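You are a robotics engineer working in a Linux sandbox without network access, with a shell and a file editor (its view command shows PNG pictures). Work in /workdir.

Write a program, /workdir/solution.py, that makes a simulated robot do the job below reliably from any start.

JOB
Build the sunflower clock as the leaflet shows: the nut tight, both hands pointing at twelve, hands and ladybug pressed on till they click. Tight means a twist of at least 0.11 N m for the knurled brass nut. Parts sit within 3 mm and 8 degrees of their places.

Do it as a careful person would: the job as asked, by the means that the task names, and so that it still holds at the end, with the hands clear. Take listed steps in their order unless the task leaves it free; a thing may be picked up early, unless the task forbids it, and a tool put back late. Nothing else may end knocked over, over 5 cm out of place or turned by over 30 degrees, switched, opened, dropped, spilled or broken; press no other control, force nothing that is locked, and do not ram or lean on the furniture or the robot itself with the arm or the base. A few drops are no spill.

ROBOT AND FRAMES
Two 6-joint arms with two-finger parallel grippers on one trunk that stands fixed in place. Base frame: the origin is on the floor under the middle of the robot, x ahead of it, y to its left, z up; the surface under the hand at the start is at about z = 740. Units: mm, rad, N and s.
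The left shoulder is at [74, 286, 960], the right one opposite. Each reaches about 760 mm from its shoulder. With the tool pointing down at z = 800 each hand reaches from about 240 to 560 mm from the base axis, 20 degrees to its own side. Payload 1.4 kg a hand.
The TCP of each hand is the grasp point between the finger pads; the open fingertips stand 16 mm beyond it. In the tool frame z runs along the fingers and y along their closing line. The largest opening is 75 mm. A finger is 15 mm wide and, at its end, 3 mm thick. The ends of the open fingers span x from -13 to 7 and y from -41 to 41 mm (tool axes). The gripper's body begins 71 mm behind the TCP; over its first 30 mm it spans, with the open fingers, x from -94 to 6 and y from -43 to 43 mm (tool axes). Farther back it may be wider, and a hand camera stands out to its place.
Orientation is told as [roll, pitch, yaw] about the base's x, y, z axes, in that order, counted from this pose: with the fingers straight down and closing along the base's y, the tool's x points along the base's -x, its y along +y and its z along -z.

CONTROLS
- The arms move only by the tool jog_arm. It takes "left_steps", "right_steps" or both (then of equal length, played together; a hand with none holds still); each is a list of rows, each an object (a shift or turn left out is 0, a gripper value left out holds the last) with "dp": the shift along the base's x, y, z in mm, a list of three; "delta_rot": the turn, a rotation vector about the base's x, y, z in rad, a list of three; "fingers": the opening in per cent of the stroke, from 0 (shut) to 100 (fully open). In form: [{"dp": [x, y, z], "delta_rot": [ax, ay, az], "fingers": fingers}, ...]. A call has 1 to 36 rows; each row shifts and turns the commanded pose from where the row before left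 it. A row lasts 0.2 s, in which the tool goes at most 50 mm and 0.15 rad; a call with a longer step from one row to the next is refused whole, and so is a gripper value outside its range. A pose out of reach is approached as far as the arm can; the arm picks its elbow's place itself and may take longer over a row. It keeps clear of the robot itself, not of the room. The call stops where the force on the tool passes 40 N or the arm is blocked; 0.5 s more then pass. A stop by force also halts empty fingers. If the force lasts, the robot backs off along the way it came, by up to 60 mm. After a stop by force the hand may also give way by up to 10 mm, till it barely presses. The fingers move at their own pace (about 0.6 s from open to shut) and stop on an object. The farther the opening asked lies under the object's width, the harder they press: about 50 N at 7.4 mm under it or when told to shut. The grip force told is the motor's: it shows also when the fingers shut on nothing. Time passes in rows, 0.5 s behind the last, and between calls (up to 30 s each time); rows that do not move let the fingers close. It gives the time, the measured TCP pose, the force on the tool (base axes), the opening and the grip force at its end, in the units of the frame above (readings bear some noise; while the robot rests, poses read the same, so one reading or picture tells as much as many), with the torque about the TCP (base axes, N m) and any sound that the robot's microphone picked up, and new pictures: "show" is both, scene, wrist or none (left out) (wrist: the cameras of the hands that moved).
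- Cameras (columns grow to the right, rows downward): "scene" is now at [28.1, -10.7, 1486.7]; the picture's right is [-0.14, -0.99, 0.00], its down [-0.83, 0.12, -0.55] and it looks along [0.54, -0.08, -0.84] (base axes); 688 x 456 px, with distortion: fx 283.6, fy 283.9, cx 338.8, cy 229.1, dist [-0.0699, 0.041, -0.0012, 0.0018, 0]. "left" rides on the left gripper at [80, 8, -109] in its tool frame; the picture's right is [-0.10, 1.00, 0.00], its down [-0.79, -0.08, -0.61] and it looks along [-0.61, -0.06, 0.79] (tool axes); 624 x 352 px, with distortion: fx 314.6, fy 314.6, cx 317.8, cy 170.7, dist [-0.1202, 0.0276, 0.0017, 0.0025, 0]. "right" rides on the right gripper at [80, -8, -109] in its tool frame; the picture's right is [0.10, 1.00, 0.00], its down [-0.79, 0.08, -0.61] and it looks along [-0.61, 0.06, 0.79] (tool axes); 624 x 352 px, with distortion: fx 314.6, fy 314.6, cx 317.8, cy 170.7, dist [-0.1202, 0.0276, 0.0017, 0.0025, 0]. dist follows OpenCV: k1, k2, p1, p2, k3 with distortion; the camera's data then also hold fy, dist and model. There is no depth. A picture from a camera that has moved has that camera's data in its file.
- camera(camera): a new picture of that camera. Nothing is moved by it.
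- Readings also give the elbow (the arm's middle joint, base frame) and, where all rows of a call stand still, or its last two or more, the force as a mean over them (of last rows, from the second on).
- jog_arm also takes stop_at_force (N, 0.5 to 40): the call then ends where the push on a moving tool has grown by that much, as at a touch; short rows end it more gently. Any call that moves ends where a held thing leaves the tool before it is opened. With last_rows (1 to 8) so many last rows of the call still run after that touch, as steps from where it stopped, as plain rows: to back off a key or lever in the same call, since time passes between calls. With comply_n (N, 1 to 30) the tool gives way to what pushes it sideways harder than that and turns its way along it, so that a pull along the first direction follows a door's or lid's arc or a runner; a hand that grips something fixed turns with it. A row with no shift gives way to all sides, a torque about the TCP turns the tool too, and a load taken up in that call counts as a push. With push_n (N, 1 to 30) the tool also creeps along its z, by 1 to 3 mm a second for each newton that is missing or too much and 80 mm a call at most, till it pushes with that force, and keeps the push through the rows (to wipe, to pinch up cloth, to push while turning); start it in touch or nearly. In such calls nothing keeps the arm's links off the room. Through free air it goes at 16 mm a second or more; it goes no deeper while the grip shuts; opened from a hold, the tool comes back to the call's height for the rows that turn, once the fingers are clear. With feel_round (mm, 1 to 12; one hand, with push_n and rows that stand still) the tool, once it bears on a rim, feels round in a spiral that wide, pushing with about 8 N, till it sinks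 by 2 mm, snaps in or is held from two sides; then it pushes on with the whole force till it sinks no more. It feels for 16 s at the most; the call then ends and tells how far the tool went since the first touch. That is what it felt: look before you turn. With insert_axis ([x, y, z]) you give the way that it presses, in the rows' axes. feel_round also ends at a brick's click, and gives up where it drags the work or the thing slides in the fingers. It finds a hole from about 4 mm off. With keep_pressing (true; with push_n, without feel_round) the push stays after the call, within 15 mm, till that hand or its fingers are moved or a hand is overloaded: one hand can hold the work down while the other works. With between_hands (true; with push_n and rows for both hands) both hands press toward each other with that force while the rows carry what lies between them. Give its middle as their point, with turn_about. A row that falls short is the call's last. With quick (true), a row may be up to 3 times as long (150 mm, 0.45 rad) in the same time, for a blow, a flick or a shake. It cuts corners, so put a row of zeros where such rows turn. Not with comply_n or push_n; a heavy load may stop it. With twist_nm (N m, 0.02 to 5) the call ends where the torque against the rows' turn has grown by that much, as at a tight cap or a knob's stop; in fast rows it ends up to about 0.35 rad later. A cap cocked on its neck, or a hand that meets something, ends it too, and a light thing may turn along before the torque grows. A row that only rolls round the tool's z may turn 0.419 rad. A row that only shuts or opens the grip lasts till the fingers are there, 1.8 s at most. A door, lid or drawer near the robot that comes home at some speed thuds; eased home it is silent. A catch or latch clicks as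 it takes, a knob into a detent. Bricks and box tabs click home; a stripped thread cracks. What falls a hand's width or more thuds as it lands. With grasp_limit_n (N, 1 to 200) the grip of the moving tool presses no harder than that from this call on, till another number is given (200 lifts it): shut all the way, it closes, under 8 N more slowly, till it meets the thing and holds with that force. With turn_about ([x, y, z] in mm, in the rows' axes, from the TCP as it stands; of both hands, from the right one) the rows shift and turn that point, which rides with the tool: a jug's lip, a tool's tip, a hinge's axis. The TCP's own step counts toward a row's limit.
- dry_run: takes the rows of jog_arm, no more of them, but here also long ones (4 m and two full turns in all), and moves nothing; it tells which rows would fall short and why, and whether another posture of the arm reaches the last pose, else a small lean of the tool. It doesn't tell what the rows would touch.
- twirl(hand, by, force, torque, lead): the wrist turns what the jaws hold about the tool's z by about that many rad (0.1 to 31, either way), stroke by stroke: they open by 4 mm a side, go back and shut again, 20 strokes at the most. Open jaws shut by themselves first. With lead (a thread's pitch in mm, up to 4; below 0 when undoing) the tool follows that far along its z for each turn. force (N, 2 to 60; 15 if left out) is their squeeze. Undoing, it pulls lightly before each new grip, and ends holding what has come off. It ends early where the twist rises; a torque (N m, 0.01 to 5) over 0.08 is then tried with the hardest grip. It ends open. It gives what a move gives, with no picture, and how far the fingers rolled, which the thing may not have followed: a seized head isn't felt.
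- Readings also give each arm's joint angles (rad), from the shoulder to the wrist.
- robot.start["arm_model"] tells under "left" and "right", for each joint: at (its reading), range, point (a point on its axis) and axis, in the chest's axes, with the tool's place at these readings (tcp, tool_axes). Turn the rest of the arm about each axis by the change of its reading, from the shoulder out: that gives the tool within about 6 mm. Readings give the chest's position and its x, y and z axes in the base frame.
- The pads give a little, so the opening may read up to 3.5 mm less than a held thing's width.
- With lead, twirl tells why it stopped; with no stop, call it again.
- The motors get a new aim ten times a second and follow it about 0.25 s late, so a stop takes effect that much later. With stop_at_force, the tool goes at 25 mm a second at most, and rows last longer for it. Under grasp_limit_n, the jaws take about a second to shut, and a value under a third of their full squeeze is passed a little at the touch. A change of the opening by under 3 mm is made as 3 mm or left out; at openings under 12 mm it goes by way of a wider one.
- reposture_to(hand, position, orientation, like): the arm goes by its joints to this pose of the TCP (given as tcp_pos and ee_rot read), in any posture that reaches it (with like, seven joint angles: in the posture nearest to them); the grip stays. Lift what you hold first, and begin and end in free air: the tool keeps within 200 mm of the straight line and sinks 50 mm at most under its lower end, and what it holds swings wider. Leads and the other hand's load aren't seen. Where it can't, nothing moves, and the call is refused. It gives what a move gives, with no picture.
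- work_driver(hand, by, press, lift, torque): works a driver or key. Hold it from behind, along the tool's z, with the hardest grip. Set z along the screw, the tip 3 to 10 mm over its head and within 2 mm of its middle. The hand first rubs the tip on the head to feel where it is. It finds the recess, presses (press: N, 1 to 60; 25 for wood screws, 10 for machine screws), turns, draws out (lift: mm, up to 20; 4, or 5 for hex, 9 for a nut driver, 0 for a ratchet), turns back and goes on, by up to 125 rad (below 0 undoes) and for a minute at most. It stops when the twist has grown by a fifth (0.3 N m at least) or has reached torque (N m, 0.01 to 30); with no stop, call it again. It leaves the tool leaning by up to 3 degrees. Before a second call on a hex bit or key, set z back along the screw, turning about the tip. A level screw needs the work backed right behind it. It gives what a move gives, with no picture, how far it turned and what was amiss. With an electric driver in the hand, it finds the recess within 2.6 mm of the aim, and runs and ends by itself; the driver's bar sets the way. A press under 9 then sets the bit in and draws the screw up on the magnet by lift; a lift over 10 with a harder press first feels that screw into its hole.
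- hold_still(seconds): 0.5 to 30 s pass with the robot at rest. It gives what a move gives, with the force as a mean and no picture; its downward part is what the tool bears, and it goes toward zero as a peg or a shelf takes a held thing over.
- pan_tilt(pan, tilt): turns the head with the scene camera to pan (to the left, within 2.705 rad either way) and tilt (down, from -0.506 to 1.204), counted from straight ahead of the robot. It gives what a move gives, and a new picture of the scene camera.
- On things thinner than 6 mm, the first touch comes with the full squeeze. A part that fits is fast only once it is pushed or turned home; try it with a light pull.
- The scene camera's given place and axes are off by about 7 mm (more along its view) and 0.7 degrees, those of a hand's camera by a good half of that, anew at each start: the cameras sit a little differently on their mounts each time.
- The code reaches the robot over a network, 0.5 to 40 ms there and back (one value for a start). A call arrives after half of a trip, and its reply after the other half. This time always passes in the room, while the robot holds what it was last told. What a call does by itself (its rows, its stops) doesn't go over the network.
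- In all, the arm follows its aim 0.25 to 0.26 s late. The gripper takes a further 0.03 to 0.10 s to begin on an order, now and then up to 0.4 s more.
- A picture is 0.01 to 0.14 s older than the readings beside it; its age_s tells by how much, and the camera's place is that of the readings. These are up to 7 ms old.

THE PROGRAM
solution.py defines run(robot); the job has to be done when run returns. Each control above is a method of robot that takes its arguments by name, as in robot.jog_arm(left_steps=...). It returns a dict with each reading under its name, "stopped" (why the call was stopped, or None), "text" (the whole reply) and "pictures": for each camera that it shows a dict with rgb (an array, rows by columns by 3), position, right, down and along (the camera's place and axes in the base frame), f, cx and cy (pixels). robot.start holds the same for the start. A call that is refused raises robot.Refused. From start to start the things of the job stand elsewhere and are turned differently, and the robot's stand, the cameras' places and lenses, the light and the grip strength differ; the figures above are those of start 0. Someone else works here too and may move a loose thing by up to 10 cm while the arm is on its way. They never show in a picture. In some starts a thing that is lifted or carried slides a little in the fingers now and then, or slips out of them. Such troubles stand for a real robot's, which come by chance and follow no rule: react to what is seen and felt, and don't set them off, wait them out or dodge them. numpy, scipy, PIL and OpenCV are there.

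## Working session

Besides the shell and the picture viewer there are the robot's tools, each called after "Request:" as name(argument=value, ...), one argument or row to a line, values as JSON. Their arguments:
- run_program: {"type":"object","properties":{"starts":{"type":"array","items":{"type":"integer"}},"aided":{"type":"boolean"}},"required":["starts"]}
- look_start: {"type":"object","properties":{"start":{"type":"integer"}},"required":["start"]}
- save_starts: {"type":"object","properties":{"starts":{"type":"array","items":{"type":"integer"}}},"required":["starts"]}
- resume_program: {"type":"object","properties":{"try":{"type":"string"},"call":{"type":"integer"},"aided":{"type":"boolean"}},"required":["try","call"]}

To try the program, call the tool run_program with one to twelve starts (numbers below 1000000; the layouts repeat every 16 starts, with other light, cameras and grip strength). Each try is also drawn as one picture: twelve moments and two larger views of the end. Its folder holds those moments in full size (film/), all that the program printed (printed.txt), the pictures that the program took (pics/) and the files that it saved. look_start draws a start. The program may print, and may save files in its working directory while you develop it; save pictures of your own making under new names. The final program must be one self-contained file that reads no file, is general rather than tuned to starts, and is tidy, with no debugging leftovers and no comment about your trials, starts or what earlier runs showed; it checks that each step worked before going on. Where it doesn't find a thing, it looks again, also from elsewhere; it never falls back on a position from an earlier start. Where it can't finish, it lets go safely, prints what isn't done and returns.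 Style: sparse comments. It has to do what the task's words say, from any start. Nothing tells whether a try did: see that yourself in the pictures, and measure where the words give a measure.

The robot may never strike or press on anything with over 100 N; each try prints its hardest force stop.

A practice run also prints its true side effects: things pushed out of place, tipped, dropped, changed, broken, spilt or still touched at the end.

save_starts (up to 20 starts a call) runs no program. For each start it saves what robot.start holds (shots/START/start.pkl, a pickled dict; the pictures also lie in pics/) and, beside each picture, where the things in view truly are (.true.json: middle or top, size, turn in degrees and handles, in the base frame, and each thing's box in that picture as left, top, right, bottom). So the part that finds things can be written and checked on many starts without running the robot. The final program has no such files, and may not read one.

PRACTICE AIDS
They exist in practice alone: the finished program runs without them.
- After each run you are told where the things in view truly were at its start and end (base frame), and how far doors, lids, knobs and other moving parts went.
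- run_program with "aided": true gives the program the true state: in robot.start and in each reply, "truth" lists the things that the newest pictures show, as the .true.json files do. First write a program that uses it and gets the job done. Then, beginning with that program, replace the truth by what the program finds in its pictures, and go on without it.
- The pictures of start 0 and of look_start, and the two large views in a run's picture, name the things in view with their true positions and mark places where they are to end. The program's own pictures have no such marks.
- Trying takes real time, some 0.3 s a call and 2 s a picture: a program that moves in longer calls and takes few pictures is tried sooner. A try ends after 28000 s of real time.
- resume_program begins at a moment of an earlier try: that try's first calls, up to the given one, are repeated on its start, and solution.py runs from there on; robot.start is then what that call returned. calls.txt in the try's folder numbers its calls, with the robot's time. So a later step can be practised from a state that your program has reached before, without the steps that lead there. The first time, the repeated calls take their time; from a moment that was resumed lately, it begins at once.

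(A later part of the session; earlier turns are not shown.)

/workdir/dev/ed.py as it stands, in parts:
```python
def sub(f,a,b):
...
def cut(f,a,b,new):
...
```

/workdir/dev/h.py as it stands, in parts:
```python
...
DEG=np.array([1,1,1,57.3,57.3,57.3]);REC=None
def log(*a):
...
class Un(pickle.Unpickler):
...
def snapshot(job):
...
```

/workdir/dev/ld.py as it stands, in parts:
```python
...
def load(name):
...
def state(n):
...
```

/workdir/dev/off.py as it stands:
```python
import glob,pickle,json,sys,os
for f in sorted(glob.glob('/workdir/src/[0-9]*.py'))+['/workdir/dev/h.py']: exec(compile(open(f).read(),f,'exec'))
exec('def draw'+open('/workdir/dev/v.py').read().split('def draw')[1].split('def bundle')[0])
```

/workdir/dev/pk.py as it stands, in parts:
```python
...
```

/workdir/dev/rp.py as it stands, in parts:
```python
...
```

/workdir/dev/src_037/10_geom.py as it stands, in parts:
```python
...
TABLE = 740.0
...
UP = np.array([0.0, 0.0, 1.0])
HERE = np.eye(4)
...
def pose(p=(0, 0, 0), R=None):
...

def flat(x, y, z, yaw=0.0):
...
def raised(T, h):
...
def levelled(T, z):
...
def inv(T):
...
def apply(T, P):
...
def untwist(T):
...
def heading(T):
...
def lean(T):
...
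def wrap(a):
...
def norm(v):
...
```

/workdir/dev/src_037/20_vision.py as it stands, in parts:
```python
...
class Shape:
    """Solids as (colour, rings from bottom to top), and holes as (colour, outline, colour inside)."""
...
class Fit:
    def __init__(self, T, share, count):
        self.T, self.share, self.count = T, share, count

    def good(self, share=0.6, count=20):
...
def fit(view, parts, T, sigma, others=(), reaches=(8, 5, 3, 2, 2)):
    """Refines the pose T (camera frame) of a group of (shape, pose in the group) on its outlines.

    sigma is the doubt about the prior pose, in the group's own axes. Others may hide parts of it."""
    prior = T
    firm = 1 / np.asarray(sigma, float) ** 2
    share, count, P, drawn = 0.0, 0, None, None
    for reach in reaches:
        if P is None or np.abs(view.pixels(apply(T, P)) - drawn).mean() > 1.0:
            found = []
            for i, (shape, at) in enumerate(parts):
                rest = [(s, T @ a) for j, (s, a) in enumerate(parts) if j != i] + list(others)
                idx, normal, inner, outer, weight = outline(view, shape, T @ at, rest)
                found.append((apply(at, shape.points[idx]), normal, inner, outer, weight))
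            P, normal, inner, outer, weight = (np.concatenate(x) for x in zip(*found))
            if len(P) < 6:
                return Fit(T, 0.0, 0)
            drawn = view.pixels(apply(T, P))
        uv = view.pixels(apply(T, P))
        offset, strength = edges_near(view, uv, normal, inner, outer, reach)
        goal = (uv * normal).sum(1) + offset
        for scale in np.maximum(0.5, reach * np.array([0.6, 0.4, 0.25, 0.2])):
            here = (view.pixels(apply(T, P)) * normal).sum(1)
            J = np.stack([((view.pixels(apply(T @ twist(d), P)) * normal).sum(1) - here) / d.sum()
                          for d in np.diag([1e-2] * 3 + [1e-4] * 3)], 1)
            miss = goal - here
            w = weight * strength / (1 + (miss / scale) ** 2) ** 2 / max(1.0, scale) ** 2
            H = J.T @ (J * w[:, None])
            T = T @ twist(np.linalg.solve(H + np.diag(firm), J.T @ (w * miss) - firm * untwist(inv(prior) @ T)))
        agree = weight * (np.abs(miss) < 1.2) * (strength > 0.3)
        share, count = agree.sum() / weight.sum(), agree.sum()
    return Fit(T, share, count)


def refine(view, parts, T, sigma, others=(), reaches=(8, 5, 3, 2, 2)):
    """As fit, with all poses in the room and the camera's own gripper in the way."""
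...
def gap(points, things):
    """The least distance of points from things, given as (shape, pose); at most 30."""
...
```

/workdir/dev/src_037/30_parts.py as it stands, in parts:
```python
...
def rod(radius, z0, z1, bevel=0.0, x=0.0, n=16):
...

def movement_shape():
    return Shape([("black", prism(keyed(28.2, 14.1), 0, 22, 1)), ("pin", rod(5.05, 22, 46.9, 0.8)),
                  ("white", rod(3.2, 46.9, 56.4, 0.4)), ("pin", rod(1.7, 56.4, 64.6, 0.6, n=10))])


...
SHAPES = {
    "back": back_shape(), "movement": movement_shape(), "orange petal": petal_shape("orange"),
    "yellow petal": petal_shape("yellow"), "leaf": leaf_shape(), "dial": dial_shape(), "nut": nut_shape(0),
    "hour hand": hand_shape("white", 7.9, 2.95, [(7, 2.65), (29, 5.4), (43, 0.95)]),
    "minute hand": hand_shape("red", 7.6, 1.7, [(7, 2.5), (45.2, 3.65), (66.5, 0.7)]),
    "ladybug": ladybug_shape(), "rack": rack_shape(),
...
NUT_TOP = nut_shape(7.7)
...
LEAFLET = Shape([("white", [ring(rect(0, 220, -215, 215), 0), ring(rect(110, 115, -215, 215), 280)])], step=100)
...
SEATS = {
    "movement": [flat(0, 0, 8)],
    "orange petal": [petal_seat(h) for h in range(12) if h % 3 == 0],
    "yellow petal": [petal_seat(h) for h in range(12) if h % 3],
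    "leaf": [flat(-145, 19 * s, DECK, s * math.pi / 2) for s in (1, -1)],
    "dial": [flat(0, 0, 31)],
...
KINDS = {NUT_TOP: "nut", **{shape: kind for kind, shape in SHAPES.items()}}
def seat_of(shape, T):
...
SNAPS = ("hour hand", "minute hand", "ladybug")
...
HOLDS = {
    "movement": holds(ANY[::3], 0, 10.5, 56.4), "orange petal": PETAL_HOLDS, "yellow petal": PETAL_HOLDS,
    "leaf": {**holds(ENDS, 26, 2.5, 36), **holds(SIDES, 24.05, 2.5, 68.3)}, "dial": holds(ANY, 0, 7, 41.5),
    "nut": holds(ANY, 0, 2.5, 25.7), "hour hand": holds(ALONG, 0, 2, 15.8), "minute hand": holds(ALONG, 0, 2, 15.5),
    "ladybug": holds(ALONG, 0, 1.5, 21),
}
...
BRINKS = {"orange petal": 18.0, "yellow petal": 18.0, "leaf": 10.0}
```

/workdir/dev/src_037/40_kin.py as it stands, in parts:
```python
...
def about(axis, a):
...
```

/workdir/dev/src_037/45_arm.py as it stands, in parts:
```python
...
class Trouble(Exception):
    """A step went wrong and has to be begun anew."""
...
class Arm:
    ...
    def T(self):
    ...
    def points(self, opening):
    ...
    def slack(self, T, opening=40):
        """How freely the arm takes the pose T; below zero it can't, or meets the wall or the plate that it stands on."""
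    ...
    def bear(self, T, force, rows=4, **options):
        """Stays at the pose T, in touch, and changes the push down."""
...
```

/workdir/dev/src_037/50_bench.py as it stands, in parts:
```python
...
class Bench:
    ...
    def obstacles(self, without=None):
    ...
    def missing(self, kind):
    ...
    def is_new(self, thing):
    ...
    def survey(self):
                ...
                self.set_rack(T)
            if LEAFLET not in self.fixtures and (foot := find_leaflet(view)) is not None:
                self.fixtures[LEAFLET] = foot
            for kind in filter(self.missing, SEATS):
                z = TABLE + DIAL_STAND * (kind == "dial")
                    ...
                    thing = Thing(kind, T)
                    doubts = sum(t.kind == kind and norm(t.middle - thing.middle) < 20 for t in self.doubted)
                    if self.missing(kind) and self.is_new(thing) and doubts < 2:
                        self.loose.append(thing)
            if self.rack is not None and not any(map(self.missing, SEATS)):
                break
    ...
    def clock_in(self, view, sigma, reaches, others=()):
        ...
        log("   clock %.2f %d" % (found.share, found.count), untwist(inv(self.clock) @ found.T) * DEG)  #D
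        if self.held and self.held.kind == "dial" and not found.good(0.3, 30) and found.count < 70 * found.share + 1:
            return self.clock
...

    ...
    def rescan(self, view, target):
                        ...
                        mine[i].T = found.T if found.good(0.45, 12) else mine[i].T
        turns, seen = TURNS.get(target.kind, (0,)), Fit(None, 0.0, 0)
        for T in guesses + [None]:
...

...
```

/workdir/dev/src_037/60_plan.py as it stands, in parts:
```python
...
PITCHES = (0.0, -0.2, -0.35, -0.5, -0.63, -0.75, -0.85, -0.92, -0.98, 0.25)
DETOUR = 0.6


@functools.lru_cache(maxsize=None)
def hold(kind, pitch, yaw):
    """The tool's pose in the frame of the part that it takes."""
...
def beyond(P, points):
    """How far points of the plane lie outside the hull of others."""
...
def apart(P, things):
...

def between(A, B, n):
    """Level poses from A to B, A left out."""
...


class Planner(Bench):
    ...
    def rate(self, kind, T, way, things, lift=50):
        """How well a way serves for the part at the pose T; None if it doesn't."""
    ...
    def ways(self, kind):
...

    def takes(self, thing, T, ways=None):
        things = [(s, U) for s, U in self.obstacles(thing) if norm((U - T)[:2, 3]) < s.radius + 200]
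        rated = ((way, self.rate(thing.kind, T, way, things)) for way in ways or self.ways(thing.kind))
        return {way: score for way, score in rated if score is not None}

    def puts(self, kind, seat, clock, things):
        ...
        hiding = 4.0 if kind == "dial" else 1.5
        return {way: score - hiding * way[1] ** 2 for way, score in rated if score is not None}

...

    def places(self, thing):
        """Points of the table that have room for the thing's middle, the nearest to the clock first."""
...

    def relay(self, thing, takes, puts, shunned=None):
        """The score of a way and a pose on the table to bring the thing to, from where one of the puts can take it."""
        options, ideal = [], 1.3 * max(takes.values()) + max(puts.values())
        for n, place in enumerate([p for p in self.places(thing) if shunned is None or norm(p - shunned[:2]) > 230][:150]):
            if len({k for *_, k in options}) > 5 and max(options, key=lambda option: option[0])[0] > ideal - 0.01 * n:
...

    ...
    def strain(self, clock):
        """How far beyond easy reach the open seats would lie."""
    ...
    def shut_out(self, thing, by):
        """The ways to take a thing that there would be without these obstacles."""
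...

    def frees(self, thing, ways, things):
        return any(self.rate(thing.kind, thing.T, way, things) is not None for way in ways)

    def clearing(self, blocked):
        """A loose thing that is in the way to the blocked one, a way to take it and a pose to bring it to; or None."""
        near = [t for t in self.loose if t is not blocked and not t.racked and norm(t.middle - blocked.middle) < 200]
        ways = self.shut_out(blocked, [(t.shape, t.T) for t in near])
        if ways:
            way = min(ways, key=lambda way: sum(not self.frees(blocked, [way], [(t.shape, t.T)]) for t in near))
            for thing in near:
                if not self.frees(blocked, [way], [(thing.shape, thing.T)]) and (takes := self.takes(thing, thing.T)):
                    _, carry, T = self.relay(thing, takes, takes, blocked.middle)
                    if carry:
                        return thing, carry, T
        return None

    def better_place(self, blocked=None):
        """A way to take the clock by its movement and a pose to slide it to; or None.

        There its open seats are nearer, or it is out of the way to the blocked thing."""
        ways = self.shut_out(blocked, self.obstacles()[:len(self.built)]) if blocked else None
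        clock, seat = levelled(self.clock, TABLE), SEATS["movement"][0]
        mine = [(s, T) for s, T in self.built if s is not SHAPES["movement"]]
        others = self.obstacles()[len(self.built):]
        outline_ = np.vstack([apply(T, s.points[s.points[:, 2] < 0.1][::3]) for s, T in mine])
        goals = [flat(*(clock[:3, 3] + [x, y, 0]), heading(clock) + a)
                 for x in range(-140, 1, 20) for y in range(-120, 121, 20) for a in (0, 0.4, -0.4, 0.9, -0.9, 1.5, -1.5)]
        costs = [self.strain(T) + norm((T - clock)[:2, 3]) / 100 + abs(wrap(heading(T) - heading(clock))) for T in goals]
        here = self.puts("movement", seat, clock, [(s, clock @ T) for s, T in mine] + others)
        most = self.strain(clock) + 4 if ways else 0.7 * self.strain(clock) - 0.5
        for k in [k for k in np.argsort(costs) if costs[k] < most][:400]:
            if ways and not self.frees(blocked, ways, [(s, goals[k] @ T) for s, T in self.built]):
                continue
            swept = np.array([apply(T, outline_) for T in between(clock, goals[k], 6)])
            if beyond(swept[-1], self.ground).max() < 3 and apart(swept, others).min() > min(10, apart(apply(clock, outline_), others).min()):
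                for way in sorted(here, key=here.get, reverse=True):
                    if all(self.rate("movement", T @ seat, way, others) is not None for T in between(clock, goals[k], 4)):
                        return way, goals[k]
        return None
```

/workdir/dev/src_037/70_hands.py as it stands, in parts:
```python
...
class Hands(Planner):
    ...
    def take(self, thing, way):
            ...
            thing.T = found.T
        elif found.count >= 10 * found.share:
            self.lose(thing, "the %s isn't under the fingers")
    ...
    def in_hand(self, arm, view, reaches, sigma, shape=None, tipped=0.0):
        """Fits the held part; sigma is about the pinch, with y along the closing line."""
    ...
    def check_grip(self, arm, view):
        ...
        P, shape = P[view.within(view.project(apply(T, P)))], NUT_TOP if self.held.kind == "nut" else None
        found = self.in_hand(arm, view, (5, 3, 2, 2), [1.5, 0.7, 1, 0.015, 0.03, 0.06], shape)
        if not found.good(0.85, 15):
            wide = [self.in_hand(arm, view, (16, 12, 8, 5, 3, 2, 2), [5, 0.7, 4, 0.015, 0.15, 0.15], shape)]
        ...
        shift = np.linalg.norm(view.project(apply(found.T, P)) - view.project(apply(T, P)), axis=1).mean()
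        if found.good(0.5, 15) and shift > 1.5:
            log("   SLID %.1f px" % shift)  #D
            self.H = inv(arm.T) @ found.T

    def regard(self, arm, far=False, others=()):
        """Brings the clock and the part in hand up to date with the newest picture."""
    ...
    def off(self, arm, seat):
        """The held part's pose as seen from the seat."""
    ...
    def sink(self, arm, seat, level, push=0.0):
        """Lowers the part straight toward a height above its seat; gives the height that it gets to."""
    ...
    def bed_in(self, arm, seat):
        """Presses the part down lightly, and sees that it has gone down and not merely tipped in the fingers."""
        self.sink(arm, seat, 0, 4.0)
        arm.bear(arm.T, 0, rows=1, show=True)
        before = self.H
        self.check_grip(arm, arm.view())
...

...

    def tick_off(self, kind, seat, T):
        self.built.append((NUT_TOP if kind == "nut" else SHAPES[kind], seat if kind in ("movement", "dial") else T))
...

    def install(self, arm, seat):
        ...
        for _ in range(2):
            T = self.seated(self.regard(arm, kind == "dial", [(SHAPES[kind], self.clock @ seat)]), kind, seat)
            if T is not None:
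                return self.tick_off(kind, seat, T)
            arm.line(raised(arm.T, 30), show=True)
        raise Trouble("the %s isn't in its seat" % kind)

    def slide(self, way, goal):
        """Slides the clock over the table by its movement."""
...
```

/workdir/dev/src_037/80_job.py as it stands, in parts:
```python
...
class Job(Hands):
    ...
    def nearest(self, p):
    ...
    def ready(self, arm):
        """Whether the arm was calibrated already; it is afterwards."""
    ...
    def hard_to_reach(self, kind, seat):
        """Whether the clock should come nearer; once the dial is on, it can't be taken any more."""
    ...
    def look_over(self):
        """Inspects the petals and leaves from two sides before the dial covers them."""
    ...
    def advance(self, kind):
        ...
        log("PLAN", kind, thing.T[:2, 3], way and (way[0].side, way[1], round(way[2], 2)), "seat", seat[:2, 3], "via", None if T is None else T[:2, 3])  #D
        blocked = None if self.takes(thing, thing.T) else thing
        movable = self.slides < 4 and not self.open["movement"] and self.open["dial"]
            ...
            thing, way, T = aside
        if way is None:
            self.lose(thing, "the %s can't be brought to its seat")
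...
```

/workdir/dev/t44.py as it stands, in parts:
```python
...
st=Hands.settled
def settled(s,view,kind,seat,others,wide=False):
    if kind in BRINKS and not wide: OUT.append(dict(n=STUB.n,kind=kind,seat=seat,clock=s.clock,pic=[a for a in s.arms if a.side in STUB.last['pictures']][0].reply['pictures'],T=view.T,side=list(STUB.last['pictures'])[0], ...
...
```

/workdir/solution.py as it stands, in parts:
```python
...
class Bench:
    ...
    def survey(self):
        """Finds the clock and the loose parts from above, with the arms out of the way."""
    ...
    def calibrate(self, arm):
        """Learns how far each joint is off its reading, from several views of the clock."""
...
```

```bash
cd /workdir && cat dev/t18.py; python dev/pk.py 037_start40 116,117,122 2 1 1; cat > dev/t46.py <<'EOF'
exec(open('/workdir/dev/rp.py').read())
load('037_start40')
for n in (112,122):
    J=state(n);th=[t for t in J.loose if t.kind=='orange petal'][0]
    print(n,th.T[:3,3],math.degrees(heading(th.T)),J.clock[:3,3],math.degrees(heading(J.clock)),[a.offset*1e3 for a in J.arms],J.fixtures[LEAFLET][:3,3],J.arms[1].wall)
    free=[w for w in J.ways(th.kind) if J.rate(th.kind,th.T,w,[]) is not None]
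    print('free',[(w[0].side,w[1],round(w[2],2)) for w in free])
    for w in free:
        print(w[0].side,w[1:],[(KINDS.get(s,'fix'),T[:2,3].round()) for s,T in J.obstacles(th) if J.rate(th.kind,th.T,w,[(s,T)]) is None])
    for a in J.arms:
        for p in PITCHES[4:-1]: print(a.side,p,[round(a.slack(th.T@hold(th.kind,p,y),49),3) for y in HOLDS[th.kind]])
EOF
python dev/t46.py
```

```text
exec(open('/workdir/dev/off.py').read())
for k in map(int,sys.argv[1:]):
    st=pickle.load(open('shots/%d/start.pkl'%k,'rb'))
    class R: start=st
    J=Job(R);th=truth({'truth':(lambda j:j if isinstance(j,list) else j['things'])(json.load(open('shots/%d/pics/000_scene.true.json'%k)))})
    J.clock=[T for n,T in th if n=='back'][0];J.loose=[Thing(n,T) for n,T in th if n!='back'];v=View(st['pictures']['scene'])
    J.loose+=[Thing('ladybug',T) for T in spot(v,[(SHAPES['ladybug'],HERE)],TABLE,BENCH,least=.7)]
    J.loose+=[Thing(n,HERE,True) for n in ON_RACK];J.set_rack((spot(v,[(SHAPES['rack'],HERE)]+[(SHAPES[n],U) for n,U in ON_RACK.items()],TABLE,(190,600,-740,-300))+[flat(340,-560,740)])[0])
    J.ground=np.vstack([apply(T,s.corners)[:,:2] for s,T in J.obstacles()]);line=['%d r=%.0f h=%.0f:'%(k,norm((J.clock[:3,3]-J.arms[0].chain.base)[:2]),heading(J.clock)*57.3)];t0=time.time()
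    J.arms[1].wall=max(520,J.ground[:,1].max()+125)
    J.fixtures={STAND:levelled(t.T,740) for t in J.loose if t.kind=='dial'}
    for a in J.arms: a.calibrated=True
    rad=lambda t:min(norm((t.middle-a.chain.base)[:2]) for a in J.arms)
    def use(way,up):
        J.working=way[0]
        for a in J.arms: a.parked=a is not way[0]
        line.append((way[0].side[0].upper() if up else way[0].side[0])+("%.0f"%(-100*way[1]) if way[1] else ''))
    def take(t,way): J.held=t;J.way=way;J.loose.remove(t);t.racked=False;return True
    def put_down(arm,T): use(J.way,0);J.held.T=T;J.loose.append(J.held)
    def install(arm,seat,*a):
        use(J.way,1);kind=J.held.kind
        if kind!='nut': J.built.append((J.held.shape,seat));J.open[kind]=[s for s in J.open[kind] if s is not seat]
    def draw(t,arm,shift): line.append('DRAG(%.0f,%.0f)'%(rad(t),norm(shift)));t.T=pose(shift)@t.T
    def slide(way,goal): line.append('SLIDE(%.0f,%.0f,%.0f)'%(*(goal-J.clock)[:2,3],wrap(heading(goal)-heading(J.clock))*57.3));J.clock=goal
    J.take,J.put_down,J.install,J.insert,J.slide=take,put_down,install,install,slide;J.let_go=J.travel=J.regard=J.inspect=lambda *a,**k:0
    J.screw=lambda arm,p:line.append('screw(%s %.2f %.1f)'%(arm.side[0],p,np.ptp(J.stroke(arm,p,J.clock))))
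    for kind in SEATS:
        line.append('|')
        for it in range(40):
            if not J.open[kind]: break
            try: J.advance(kind)
            except Trouble as e: line.append('-' if 'to be seen' in str(e) else 'FAIL');J.open[kind]=[];break
    print(' '.join(line),'%.0fs'%(time.time()-t0),flush=True)Traceback (most recent call last):
  File "/workdir/dev/t46.py", line 4, in <module>
    J=state(n);th=[t for t in J.loose if t.kind=='orange petal'][0]
                  ~~~~~~~~~~~~~~~~~~~~~~~~~~~~~~~~~~~~~~~~~~~~~~^^^
IndexError: list index out of range
```

View /workdir/view/s.png

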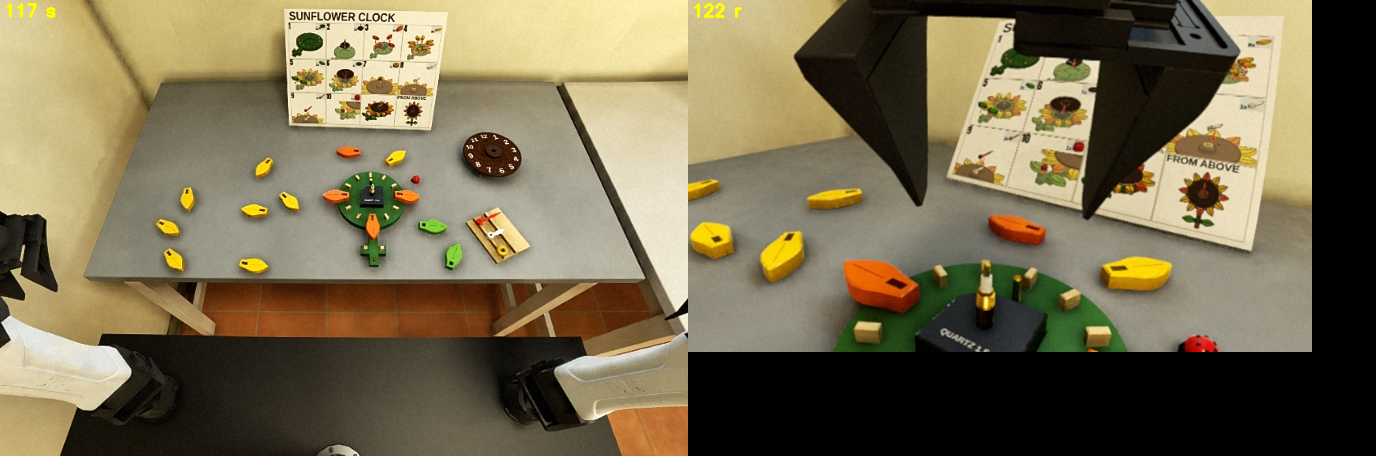

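```bash
cd /workdir && cat > dev/t46.py <<'EOF'
exec(open('/workdir/dev/rp.py').read())
load('037_start40')
import io
def snap(n,i=0): return Un(io.BytesIO([o for k,t,name,kw,o in LOG if name=='note' and k==n][i])).load()
for n in (112,122):
    J=snap(n);th=[t for t in J.loose if t.kind=='orange petal'][0]
    print(n,th.T[:3,3],math.degrees(heading(th.T)),J.clock[:3,3],math.degrees(heading(J.clock)),[a.offset*1e3 for a in J.arms],J.fixtures[LEAFLET][:3,3],J.arms[1].wall,[a.chain.base for a in J.arms])
    free=[w for w in J.ways(th.kind) if J.rate(th.kind,th.T,w,[]) is not None]
    print('free',[(w[0].side,w[1],round(w[2],2)) for w in free])
    for w in free:
        print(w[0].side,w[1:],[(KINDS.get(s,'fix'),T[:2,3].round()) for s,T in J.obstacles(th) if J.rate(th.kind,th.T,w,[(s,T)]) is None])
    for a in J.arms:
        for p in PITCHES[4:-1]: print(a.side,p,[round(a.slack(th.T@hold(th.kind,p,y),49),3) for y in HOLDS[th.kind]])
    print([(t.kind,apply(inv(J.clock),t.middle)[:2]) for t in J.loose if t.kind=='ladybug'])
EOF
python dev/t46.py
```

```text
112 [681.5 -33.8 738.8] 88.71241606954572 [528.4 -80.4 740.9] -0.35688848127229633 [array([-12.7,   0.8,   1.9,  26.9, -28.6, -19.8]), array([ 15.4,  18. ,  -7.4,  82.7, -22.4, -31.7])] [796.6 -59.5 740. ] 657.0 [array([  60., -300.,    0.]), array([ 60., 300.,   0.])]
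free [('right', -0.92, -1.57), ('right', -0.98, -1.57), ('left', -0.98, -1.57)]
right (-0.92, -1.5707963267948966) [('back', array([528., -80.])), ('orange petal', array([529., -12.]))]
right (-0.98, -1.5707963267948966) [('back', array([528., -80.])), ('orange petal', array([529., -12.]))]
left (-0.98, -1.5707963267948966) [('back', array([528., -80.])), ('orange petal', array([529., -12.]))]
right -0.63 [np.float64(-0.071), np.float64(-0.175), np.float64(-0.721), np.float64(-0.071)]
right -0.75 [np.float64(-0.071), np.float64(-0.253), np.float64(-0.76), np.float64(-0.071)]
right -0.85 [np.float64(-0.071), np.float64(-0.333), np.float64(-0.794), np.float64(-0.071)]
right -0.92 [np.float64(-0.071), np.float64(-0.394), np.float64(-0.819), np.float64(0.047)]
right -0.98 [np.float64(-0.071), np.float64(-0.452), np.float64(-0.841), np.float64(0.106)]
left -0.63 [np.float64(-0.102), np.float64(-0.067), np.float64(-0.78), np.float64(-0.067)]
left -0.75 [np.float64(-0.187), np.float64(-0.067), np.float64(-0.817), np.float64(-0.067)]
left -0.85 [np.float64(-0.266), np.float64(-0.067), np.float64(-0.851), np.float64(-0.067)]
left -0.92 [np.float64(-0.326), np.float64(-0.067), np.float64(-0.875), np.float64(-0.067)]
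left -0.98 [np.float64(-0.385), np.float64(-0.067), np.float64(-0.895), np.float64(0.049)]
[('ladybug', array([  65.6, -119.8]))]
122 [690.8 -45.2 740.4] 86.7358052570451 [529.  -79.5 740. ] -0.5585171140989087 [array([-12.7,   0.8,   1.9,  26.9, -28.6, -19.8]), array([ 15.4,  18. ,  -7.4,  82.7, -22.4, -31.7])] [796.6 -59.5 740. ] 657.0 [array([  60., -300.,    0.]), array([ 60., 300.,   0.])]
free [('right', -0.98, -1.57)]
right (-0.98, -1.5707963267948966) [('back', array([529., -79.])), ('orange petal', array([530., -11.]))]
right -0.63 [np.float64(-0.071), np.float64(-0.19), np.float64(-0.708), np.float64(-0.071)]
right -0.75 [np.float64(-0.071), np.float64(-0.264), np.float64(-0.748), np.float64(-0.071)]
right -0.85 [np.float64(-0.071), np.float64(-0.344), np.float64(-0.783), np.float64(-0.071)]
right -0.92 [np.float64(-0.071), np.float64(-0.405), np.float64(-0.808), np.float64(-0.003)]
right -0.98 [np.float64(-0.071), np.float64(-0.464), np.float64(-0.83), np.float64(0.077)]
left -0.63 [np.float64(-0.085), np.float64(-0.067), np.float64(-0.801), np.float64(-0.067)]
left -0.75 [np.float64(-0.168), np.float64(-0.067), np.float64(-0.837), np.float64(-0.067)]
left -0.85 [np.float64(-0.246), np.float64(-0.067), np.float64(-0.868), np.float64(-0.067)]
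left -0.92 [np.float64(-0.306), np.float64(-0.067), np.float64(-0.891), np.float64(-0.067)]
left -0.98 [np.float64(-0.365), np.float64(-0.067), np.float64(-0.91), np.float64(-0.067)]
[('ladybug', array([  60. , -122.6]))]
```

```bash
cd /workdir && cat >> dev/t46.py <<'EOF'
for n in (112,122):
    self=J=snap(n);blocked=[t for t in J.loose if t.kind=='orange petal'][0]
    ways = self.shut_out(blocked, self.obstacles()[:len(self.built)])
    clock, seat = levelled(self.clock, TABLE), SEATS["movement"][0]
    mine = [(s, T) for s, T in self.built if s is not SHAPES["movement"]]
    others = self.obstacles()[len(self.built):]
    outline_ = np.vstack([apply(T, s.points[s.points[:, 2] < 0.1][::3]) for s, T in mine])
    goals = [flat(*(clock[:3, 3] + [x, y, 0]), heading(clock) + a) for x in range(-140, 1, 20) for y in range(-120, 121, 20) for a in (0, 0.4, -0.4, 0.9, -0.9, 1.5, -1.5)]
    costs = [self.strain(T) + norm((T - clock)[:2, 3]) / 100 + abs(wrap(heading(T) - heading(clock))) for T in goals]
    here = self.puts("movement", seat, clock, [(s, clock @ T) for s, T in mine] + others)
    print('strain',self.strain(clock),len(here),'ground xmin',J.ground[:,0].min(), 'now',apart(apply(clock, outline_), others).min())
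    for k in np.argsort(costs):
        if not self.frees(blocked, ways, [(s, goals[k] @ T) for s, T in self.built]): continue
        swept = np.array([apply(T, outline_) for T in between(clock, goals[k], 6)])
        b,a=beyond(swept[-1], self.ground).max(),apart(swept, others).min()
        if b<25 and a>-5: print((goals[k]-clock)[:2,3],round(wrap(heading(goals[k])-heading(clock)),1),'cost %.1f beyond %.0f apart %.0f'%(costs[k],b,a),any(all(self.rate("movement", T @ seat, way, others) is not None for T in between(clock, goals[k], 4)) for way in here))
EOF
python dev/t46.py | sed -n '/strain/,$p' | head -50
```

```text
strain 25.622734244983707 26 ground xmin 330.30587811400176 now 33.72291641101788
[-80. -20.] -0.9 cost 2.3 beyond 6 apart -2 True
[-80. -20.] 0.9 cost 2.8 beyond 12 apart -3 True
[-80. -20.] -1.5 cost 3.0 beyond 10 apart 2 True
[-80.   0.] 0.9 cost 3.5 beyond 12 apart 13 True
[-60. -20.] -0.9 cost 3.6 beyond -14 apart -5 True
[-80.   0.] -1.5 cost 3.6 beyond 9 apart 8 True
[-60. -20.] -1.5 cost 4.5 beyond -10 apart 2 True
[-60. -20.] 0.9 cost 4.6 beyond -8 apart -2 True
[-40. -40.] 0.4 cost 6.1 beyond 22 apart -3 True
[-100.  100.] -0.9 cost 6.5 beyond 23 apart 5 True
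[-20. -40.] 0.4 cost 11.4 beyond 2 apart 6 True
[  0. -40.] -0.4 cost 17.0 beyond -21 apart 3 True
strain 26.170793152598375 26 ground xmin 330.30587811400176 now 32.85841618602274
[-80. -20.] 0.9 cost 2.8 beyond 12 apart -3 True
[-100.   40.] -0.9 cost 3.0 beyond 23 apart 14 True
[-80. -20.] -1.5 cost 3.1 beyond 9 apart 3 True
[-100.   60.] -0.9 cost 4.1 beyond 23 apart 20 True
[-100.   80.] -0.9 cost 5.2 beyond 23 apart 16 True
[-100.  100.] -0.9 cost 6.6 beyond 22 apart 1 True
```

```bash
cd /workdir && cat dev/ed.py && cat > /tmp/e.py <<'EOF'
exec(open('/workdir/dev/ed.py').read())
sub('20_vision','''    def __init__(self, T, share, count):
        self.T, self.share, self.count = T, share, count
''','''    """A pose, how many outline samples should show at it, and how many of them do."""

    def __init__(self, T, total=0.0, count=0.0):
        self.T, self.total, self.count, self.share = T, total, count, count / max(total, 1e-9)
''')
sub('20_vision','share, count, P, drawn = 0.0, 0, None, None','P = drawn = None')
sub('20_vision','return Fit(T, 0.0, 0)','return Fit(T)')
sub('20_vision','''        agree = weight * (np.abs(miss) < 1.2) * (strength > 0.3)
        share, count = agree.sum() / weight.sum(), agree.sum()
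    return Fit(T, share, count)''','''    return Fit(T, weight.sum(), weight[(np.abs(miss) < 1.2) & (strength > 0.3)].sum())''')
sub('50_bench','found.count < 70 * found.share + 1','found.total < 70')
sub('50_bench','Fit(None, 0.0, 0)','Fit(None)')
sub('70_hands','found.count >= 10 * found.share','found.total >= 10')

sub('70_hands','''        found = self.in_hand(arm, view, (5, 3, 2, 2), [1.5, 0.7, 1, 0.015, 0.03, 0.06], shape)
        if not found''','''        large = self.held.kind in BRINKS
        found = self.in_hand(arm, view, (6, 4, 3, 2, 2), [1.5 + large, 0.7, 1 + 1.5 * large, 0.015, 0.03, 0.06], shape)
        if not found''')
sub('70_hands','''        if found.good(0.5, 15) and shift > 1.5:
            log("   SLID %.1f px" % shift)  #D
''','''        if found.good(0.5, 15) and shift > 1.5 or large and found.good(0.6, 25):
            shift > 1.5 and log("   SLID %.1f px" % shift)  #D
''')
sub('70_hands','''        self.sink(arm, seat, 0, 4.0)
        arm.bear(arm.T, 0, rows=1, show=True)
''','''        if self.held.kind in BRINKS and self.off(arm, seat)[2, 3] > 2.2:
            return False
        self.sink(arm, seat, 0, 4.0)
        arm.bear(arm.T, 0, rows=1, show=True)
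''')
cut('70_hands','    def settled(','    def tick_off(','''    def settled(self, view, kind, seat, others):
        """The best fit of a part about its seat, with its pose on the clock, and whether it sits there."""
        shape, sigma, reaches = SHAPES[kind], [1, 1, 0.7, 0.02, 0.06, 0.06], (6, 4, 3, 2, 2)
        if kind == "nut":
            shape, sigma, reaches = NUT_TOP, [0.7, 0.7, 4, 0.02, 0.02, 0.01], (9,) + reaches
        elif kind in SNAPS:
            sigma = [1, 1, 0.3, 0.02, 0.02, 0.1]
        x = BRINKS.get(kind, 0)
        brink = pose((x, 0, 3.5 * (kind == "nut")))
        starts = [(pose(R=about(1, a)), sigma) for a in ((0.12, 0, 0.26) if x else (0,))]
        if x:
            starts.append((pose((7 - x, 0, 5), about(1, 0.35)) @ pose((x - 7, 0, 0)), [2, 1, 2, 0.04, 0.08, 0.06]))
        fits = [refine(view, [(shape, pose((-x, 0, 0)))], self.clock @ seat @ brink @ T, s, others, reaches) for T, s in starts]
        found = max(fits, key=lambda f: f.share + 0.04 * (f is fits[0]))
        E = inv(self.clock @ seat @ brink) @ found.T
        log("  settled %s %s %d" % (kind, " ".join("%.2f" % f.share for f in fits), found.total), untwist(E) * DEG)  #D
        sits = norm(E[:2, 3]) < 2.8 and abs(E[2, 3]) < (7 if kind == "nut" else 3) and lean(E) < 0.33
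        sits &= kind in SNAPS or abs(heading(E)) < 0.14
        found.T = seat @ brink @ (pose(R=E[:3, :3]) if sits and kind != "nut" else E) @ pose((-x, 0, 0))
        return found, sits

    def seated(self, view, kind, seat):
        """The part's pose on the clock if the picture shows it in its seat (the nut: on its thread), else None."""
        found, sits = self.settled(view, kind, seat, [(s, self.clock @ T) for s, T in self.built])
        return found.T if sits and found.good(0.3 if kind == "movement" else 0.4, 12) else None

    def inspect(self, view):
        """Notes how the petals and leaves droop; the seat of one that has left it counts as open again."""
        for entry in [(s, T) for s, T in self.built if KINDS[s] in BRINKS]:
            rest = [(s, T) for s, T in self.built if T is not entry[1]]
            kind, seat = KINDS[entry[0]], seat_of(*entry)
            found, sits = self.settled(view, kind, seat, [(s, self.clock @ T) for s, T in rest])
            if sits and found.good(0.6, 20):
                self.built = rest + [(entry[0], found.T)]
            elif found.total > 45 and (found.share < 0.25 or not sits and found.share > 0.8):
                self.built, self.lost = rest, apply(self.clock @ seat, entry[0].middle)
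                self.open[kind].append(seat)
                raise Trouble("a %s has left its seat" % kind)

''')
sub('70_hands','''            T = self.seated(self.regard(arm, kind == "dial", [(SHAPES[kind], self.clock @ seat)]), kind, seat)
            if T is not None:
                return self.tick_off(kind, seat, T)
''','''            view = self.regard(arm, kind == "dial", [(SHAPES[kind], self.clock @ seat)])
            if (T := self.seated(view, kind, seat)) is not None:
                self.tick_off(kind, seat, T)
                return self.inspect(view) if kind in BRINKS else None
''')

sub('60_plan','''    def takes(self, thing, T, ways=None):
        things = [(s, U) for s, U in self.obstacles(thing) if norm((U - T)[:2, 3]) < s.radius + 200]
''','''    def takes(self, thing, T, ways=None):
        things = [(s, U) for s, U in self.obstacles(thing) if norm((U - T)[:2, 3]) < s.radius + 200]
        if covered(thing.shape, T, things):
            return {}
''')
sub('60_plan','''def between(A, B, n):''','''def covered(shape, T, things):
    """Whether a part can't be lifted without one of the things."""
    P = apply(T, shape.corners)
    return gap(np.vstack([P + UP * h for h in (14, 22)]), things) < -0.5


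def between(A, B, n):''')
sub('60_plan','return {way: score - hiding * way[1] ** 2 for','return {way: score - hiding * way[1] ** 2 - max(0, way[1]) for')
cut('60_plan','    def places(','        options, ideal =','''    def finished(self, clock):
        return [(s, clock @ T) for s, T in self.built + [(SHAPES[k], T) for k in BRINKS for T in self.open[k]]]

    def places(self, thing, shunned=()):
        """Points of the table that have room for the thing's middle, the nearest to the clock first."""
        x, y = np.meshgrid(np.arange(250, 620, 20.0), np.arange(-560, 500, 20.0))
        P, size = np.c_[x.ravel(), y.ravel()], thing.shape.bound
        taken = self.obstacles(thing) + self.finished(self.clock) + list(shunned)
        room = np.minimum(apart(P, taken) - 8, -beyond(P, self.ground))
        order = np.argsort(np.hypot(*(P - [380, self.clock[1, 3]]).T) - 4 * np.minimum(room, size + 22))
        return [P[k] for k in order if room[k] > size + 4]

    def relay(self, thing, takes, puts, shunned=()):
        """The score of a way and a pose on the table to bring the thing to, from where one of the puts can take it."""
''')
sub('60_plan','''enumerate([p for p in self.places(thing) if shunned is None or norm(p - shunned[:2]) > 230][:150])''','enumerate(self.places(thing, shunned)[:150])')
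s=open('/workdir/src/60_plan.py').read()
s=s[:s.index('    def frees(')]+'''    def frees(self, thing, ways, things):
        free = any(self.rate(thing.kind, thing.T, way, things) is not None for way in ways)
        return free and not covered(thing.shape, thing.T, things)

    def aside(self, things, shunned):
        """One of these loose things, a way to take it and a pose to bring it to, clear of the shunned; or None."""
        for thing in things:
            if takes := self.takes(thing, thing.T):
                _, way, T = self.relay(thing, takes, takes, shunned)
                if way:
                    return thing, way, T
        return None

    def clearing(self, blocked):
        """The move aside of a loose thing that is in the way to the blocked one; or None."""
        near = [t for t in self.loose if t is not blocked and not t.racked and norm(t.middle - blocked.middle) < 200]
        hindering = [[t for t in near if not self.frees(blocked, [way], [(t.shape, t.T)])]
                     for way in self.shut_out(blocked, [(t.shape, t.T) for t in near])]
        return self.aside(min(hindering, key=len, default=[]), [(ELBOW_ROOM, pose(blocked.middle))])

    def better_place(self, blocked=None):
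        """A way to take the clock by its movement, a pose to slide it to and the loose things in its path; or None.

        There its open seats are nearer, or it is out of the way to the blocked thing."""
        ways = self.shut_out(blocked, self.obstacles()[:len(self.built)]) if blocked else None
        clock, seat = levelled(self.clock, TABLE), SEATS["movement"][0]
        mine = [(s, T) for s, T in self.built if s is not SHAPES["movement"]]
        others = self.obstacles()[len(self.built):]
        light = [t for t in self.loose if t.kind != "dial" and not t.racked and self.takes(t, t.T)]
        fixed = [(s, T) for s, T in others if not any(T is t.T for t in light)]
        now, then = (np.vstack([apply(T, s.points[s.points[:, 2] < 0.1][::3]) for s, T in parts])
                     for parts in (mine, self.finished(HERE)))
        goals = [flat(*(clock[:3, 3] + [x, y, 0]), heading(clock) + a)
                 for x in range(-140, 1, 20) for y in range(-120, 121, 20) for a in (0, 0.4, -0.4, 0.9, -0.9, 1.5, -1.5)]
        costs = [self.strain(T) + norm((T - clock)[:2, 3]) / 100 + abs(wrap(heading(T) - heading(clock))) for T in goals]
        here = self.puts("movement", seat, clock, [(s, clock @ T) for s, T in mine] + others)
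        most, best = self.strain(clock) + 8 if ways else 0.7 * self.strain(clock) - 0.5, None
        for k in np.argsort(costs):
            if costs[k] >= most or beyond(apply(goals[k], now), self.ground).max() > 3:
                continue
            if ways and not self.frees(blocked, ways, [(s, goals[k] @ T) for s, T in self.built]):
                continue
            path = between(clock, goals[k], 6)
            swept = np.vstack([apply(T, now) for T in path] + [apply(goals[k], then)])
            hit = [t for t in light if apart(swept, [(t.shape, t.T)]).min() < 10]
            if costs[k] + 1.5 * len(hit) < most and apart(swept, fixed).min() > min(10, apart(apply(clock, now), fixed).min()):
                for way in sorted(here, key=here.get, reverse=True):
                    if all(self.rate("movement", T @ seat, way, others) is not None for T in path[1::2]):
                        most, best = costs[k] + 1.5 * len(hit), (way, goals[k], hit)
                        break
        return best
'''
open('/workdir/src/60_plan.py','w').write(s)
sub('60_plan','DETOUR = 0.6\n','DETOUR = 0.6\nELBOW_ROOM = Shape([("", rod(180, 0, 1))], step=100)\n')
cut('80_job','        blocked = None if self.takes','        if way is None:','''        blocked, aside = None if self.takes(thing, thing.T) else thing, None
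        movable = self.slides < 4 and not self.open["movement"] and self.open["dial"]
        if movable and (blocked or self.hard_to_reach(kind, seat)) and (better := self.better_place(blocked)):
            carry, goal, hit = better
            log("SLIDE", untwist(inv(self.clock) @ goal) * DEG, [t.kind for t in hit])  #D
            aside = self.aside(hit, [part for U in between(self.clock, goal, 6) for part in self.finished(U)])
            if not hit:
                if self.ready(carry[0]):
                    self.slides += 1
                    self.slide(carry, goal)
                return
        if kind == "dial" and not self.inspected:
            return self.look_over()
        if blocked and not aside:
            aside = self.clearing(thing)
        if kind in BRINKS and not aside:
            under = [t for t in self.loose if t is not thing and not t.racked
                     and apart(apply(t.T, t.shape.points), [(thing.shape, self.clock @ seat)]).min() < 1]
            aside = self.aside(under, [])
        if aside:
            log("ASIDE", aside[0].kind)  #D
            thing, way, T = aside
''')
sub('50_bench','''                    if self.missing(kind) and self.is_new(thing) and doubts < 2:
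''','''                    free = gap(apply(raised(T, 6), thing.shape.points), self.obstacles()[:1]) > 0
                    if self.missing(kind) and self.is_new(thing) and free and doubts < 2:
''')
EOF
python /tmp/e.py && sed -n '/def advance/,/def withdraw/p' src/80_job.py
```

```text
def sub(f,a,b):
    f='/workdir/src/'+f if not f.startswith('dev') else '/workdir/'+f
    s=open(f).read();assert s.count(a)==1,(f,a,s.count(a));open(f,'w').write(s.replace(a,b))
def cut(f,a,b,new):
    f='/workdir/src/'+f;s=open(f).read();i=s.index(a);j=s.index(b,i) if b else len(s);open(f,'w').write(s[:i]+new+s[j:])Traceback (most recent call last):
  File "/tmp/e.py", line 2, in <module>
    sub('20_vision','''    def __init__(self, T, share, count):
    ~~~^^^^^^^^^^^^^^^^^^^^^^^^^^^^^^^^^^^^^^^^^^^^^^^^^^^^^^^^
            self.T, self.share, self.count = T, share, count
            ^^^^^^^^^^^^^^^^^^^^^^^^^^^^^^^^^^^^^^^^^^^^^^^^
    ...<3 lines>...
            self.T, self.total, self.count, self.share = T, total, count, count / max(total, 1e-9)
            ^^^^^^^^^^^^^^^^^^^^^^^^^^^^^^^^^^^^^^^^^^^^^^^^^^^^^^^^^^^^^^^^^^^^^^^^^^^^^^^^^^^^^^
    ''')
    ^^^^
  File "<string>", line 3, in sub
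FileNotFoundError: [Errno 2] No such file or directory: '/workdir/src/20_vision'
```

```bash
cd /workdir && cat > dev/ed.py <<'EOF'
def _p(f): return '/workdir/'+f if f.startswith('dev') else '/workdir/src/'+f+('' if f.endswith('.py') else '.py')
def sub(f,a,b):
    f=_p(f);s=open(f).read();assert s.count(a)==1,(f,a,s.count(a));open(f,'w').write(s.replace(a,b))
def cut(f,a,b,new):
    f=_p(f);s=open(f).read();i=s.index(a);j=s.index(b,i) if b else len(s);open(f,'w').write(s[:i]+new+s[j:])
EOF
sed -i 's/P = apply(T, shape.corners)$/P = apply(T, shape.points[::3])/' /tmp/e.py && python /tmp/e.py && sed -n '/def advance/,/def withdraw/p' src/80_job.py && cat > dev/x3.py <<'EOF'

def run(robot):
    global REC
    REC=rec.Rec(robot);REC.txt=open('log.txt','w');job=Job(REC)
    job.survey();job.calibrate(job.nearest(job.clock[:3,3]));snapshot(job)
EOF
cat src/[0-9]*.py dev/h.py dev/x3.py > solution.py
```

```text
    def advance(self, kind):
        """One move toward having a part of this kind in its seat."""
        if kind == "nut" and self.threaded:
            return self.tighten()
        thing, seat, way, T = self.plan(kind)
        log("PLAN", kind, thing.T[:2, 3], way and (way[0].side, way[1], round(way[2], 2)), "seat", seat[:2, 3], "via", None if T is None else T[:2, 3])  #D
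        blocked, aside = None if self.takes(thing, thing.T) else thing, None
        movable = self.slides < 4 and not self.open["movement"] and self.open["dial"]
        if movable and (blocked or self.hard_to_reach(kind, seat)) and (better := self.better_place(blocked)):
            carry, goal, hit = better
            log("SLIDE", untwist(inv(self.clock) @ goal) * DEG, [t.kind for t in hit])  #D
            aside = self.aside(hit, [part for U in between(self.clock, goal, 6) for part in self.finished(U)])
            if not hit:
                if self.ready(carry[0]):
                    self.slides += 1
                    self.slide(carry, goal)
                return
        if kind == "dial" and not self.inspected:
            return self.look_over()
        if blocked and not aside:
            aside = self.clearing(thing)
        if kind in BRINKS and not aside:
            under = [t for t in self.loose if t is not thing and not t.racked
                     and apart(apply(t.T, t.shape.points), [(thing.shape, self.clock @ seat)]).min() < 1]
            aside = self.aside(under, [])
        if aside:
            log("ASIDE", aside[0].kind)  #D
            thing, way, T = aside
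        if way is None:
            self.lose(thing, "the %s can't be brought to its seat")
        arm, self.placed = way[0], None
        if self.ready(arm) and self.take(thing, way):
            if T is not None:
                self.put_down(arm, T)
            elif kind == "nut":
                low, high = self.stroke(arm, way[1], self.clock)
                yaw = np.clip(arm.bearing(self.clock[:3, 3]), low + 0.2, high - 0.2) - way[2]
                self.insert(arm, seat @ flat(0, 0, 0, yaw - heading(self.clock)), THREAD_START - seat[2, 3])
                self.threaded = True
                self.let_go(arm, 20)
            else:
                self.install(arm, seat)

    def withdraw(self):
```

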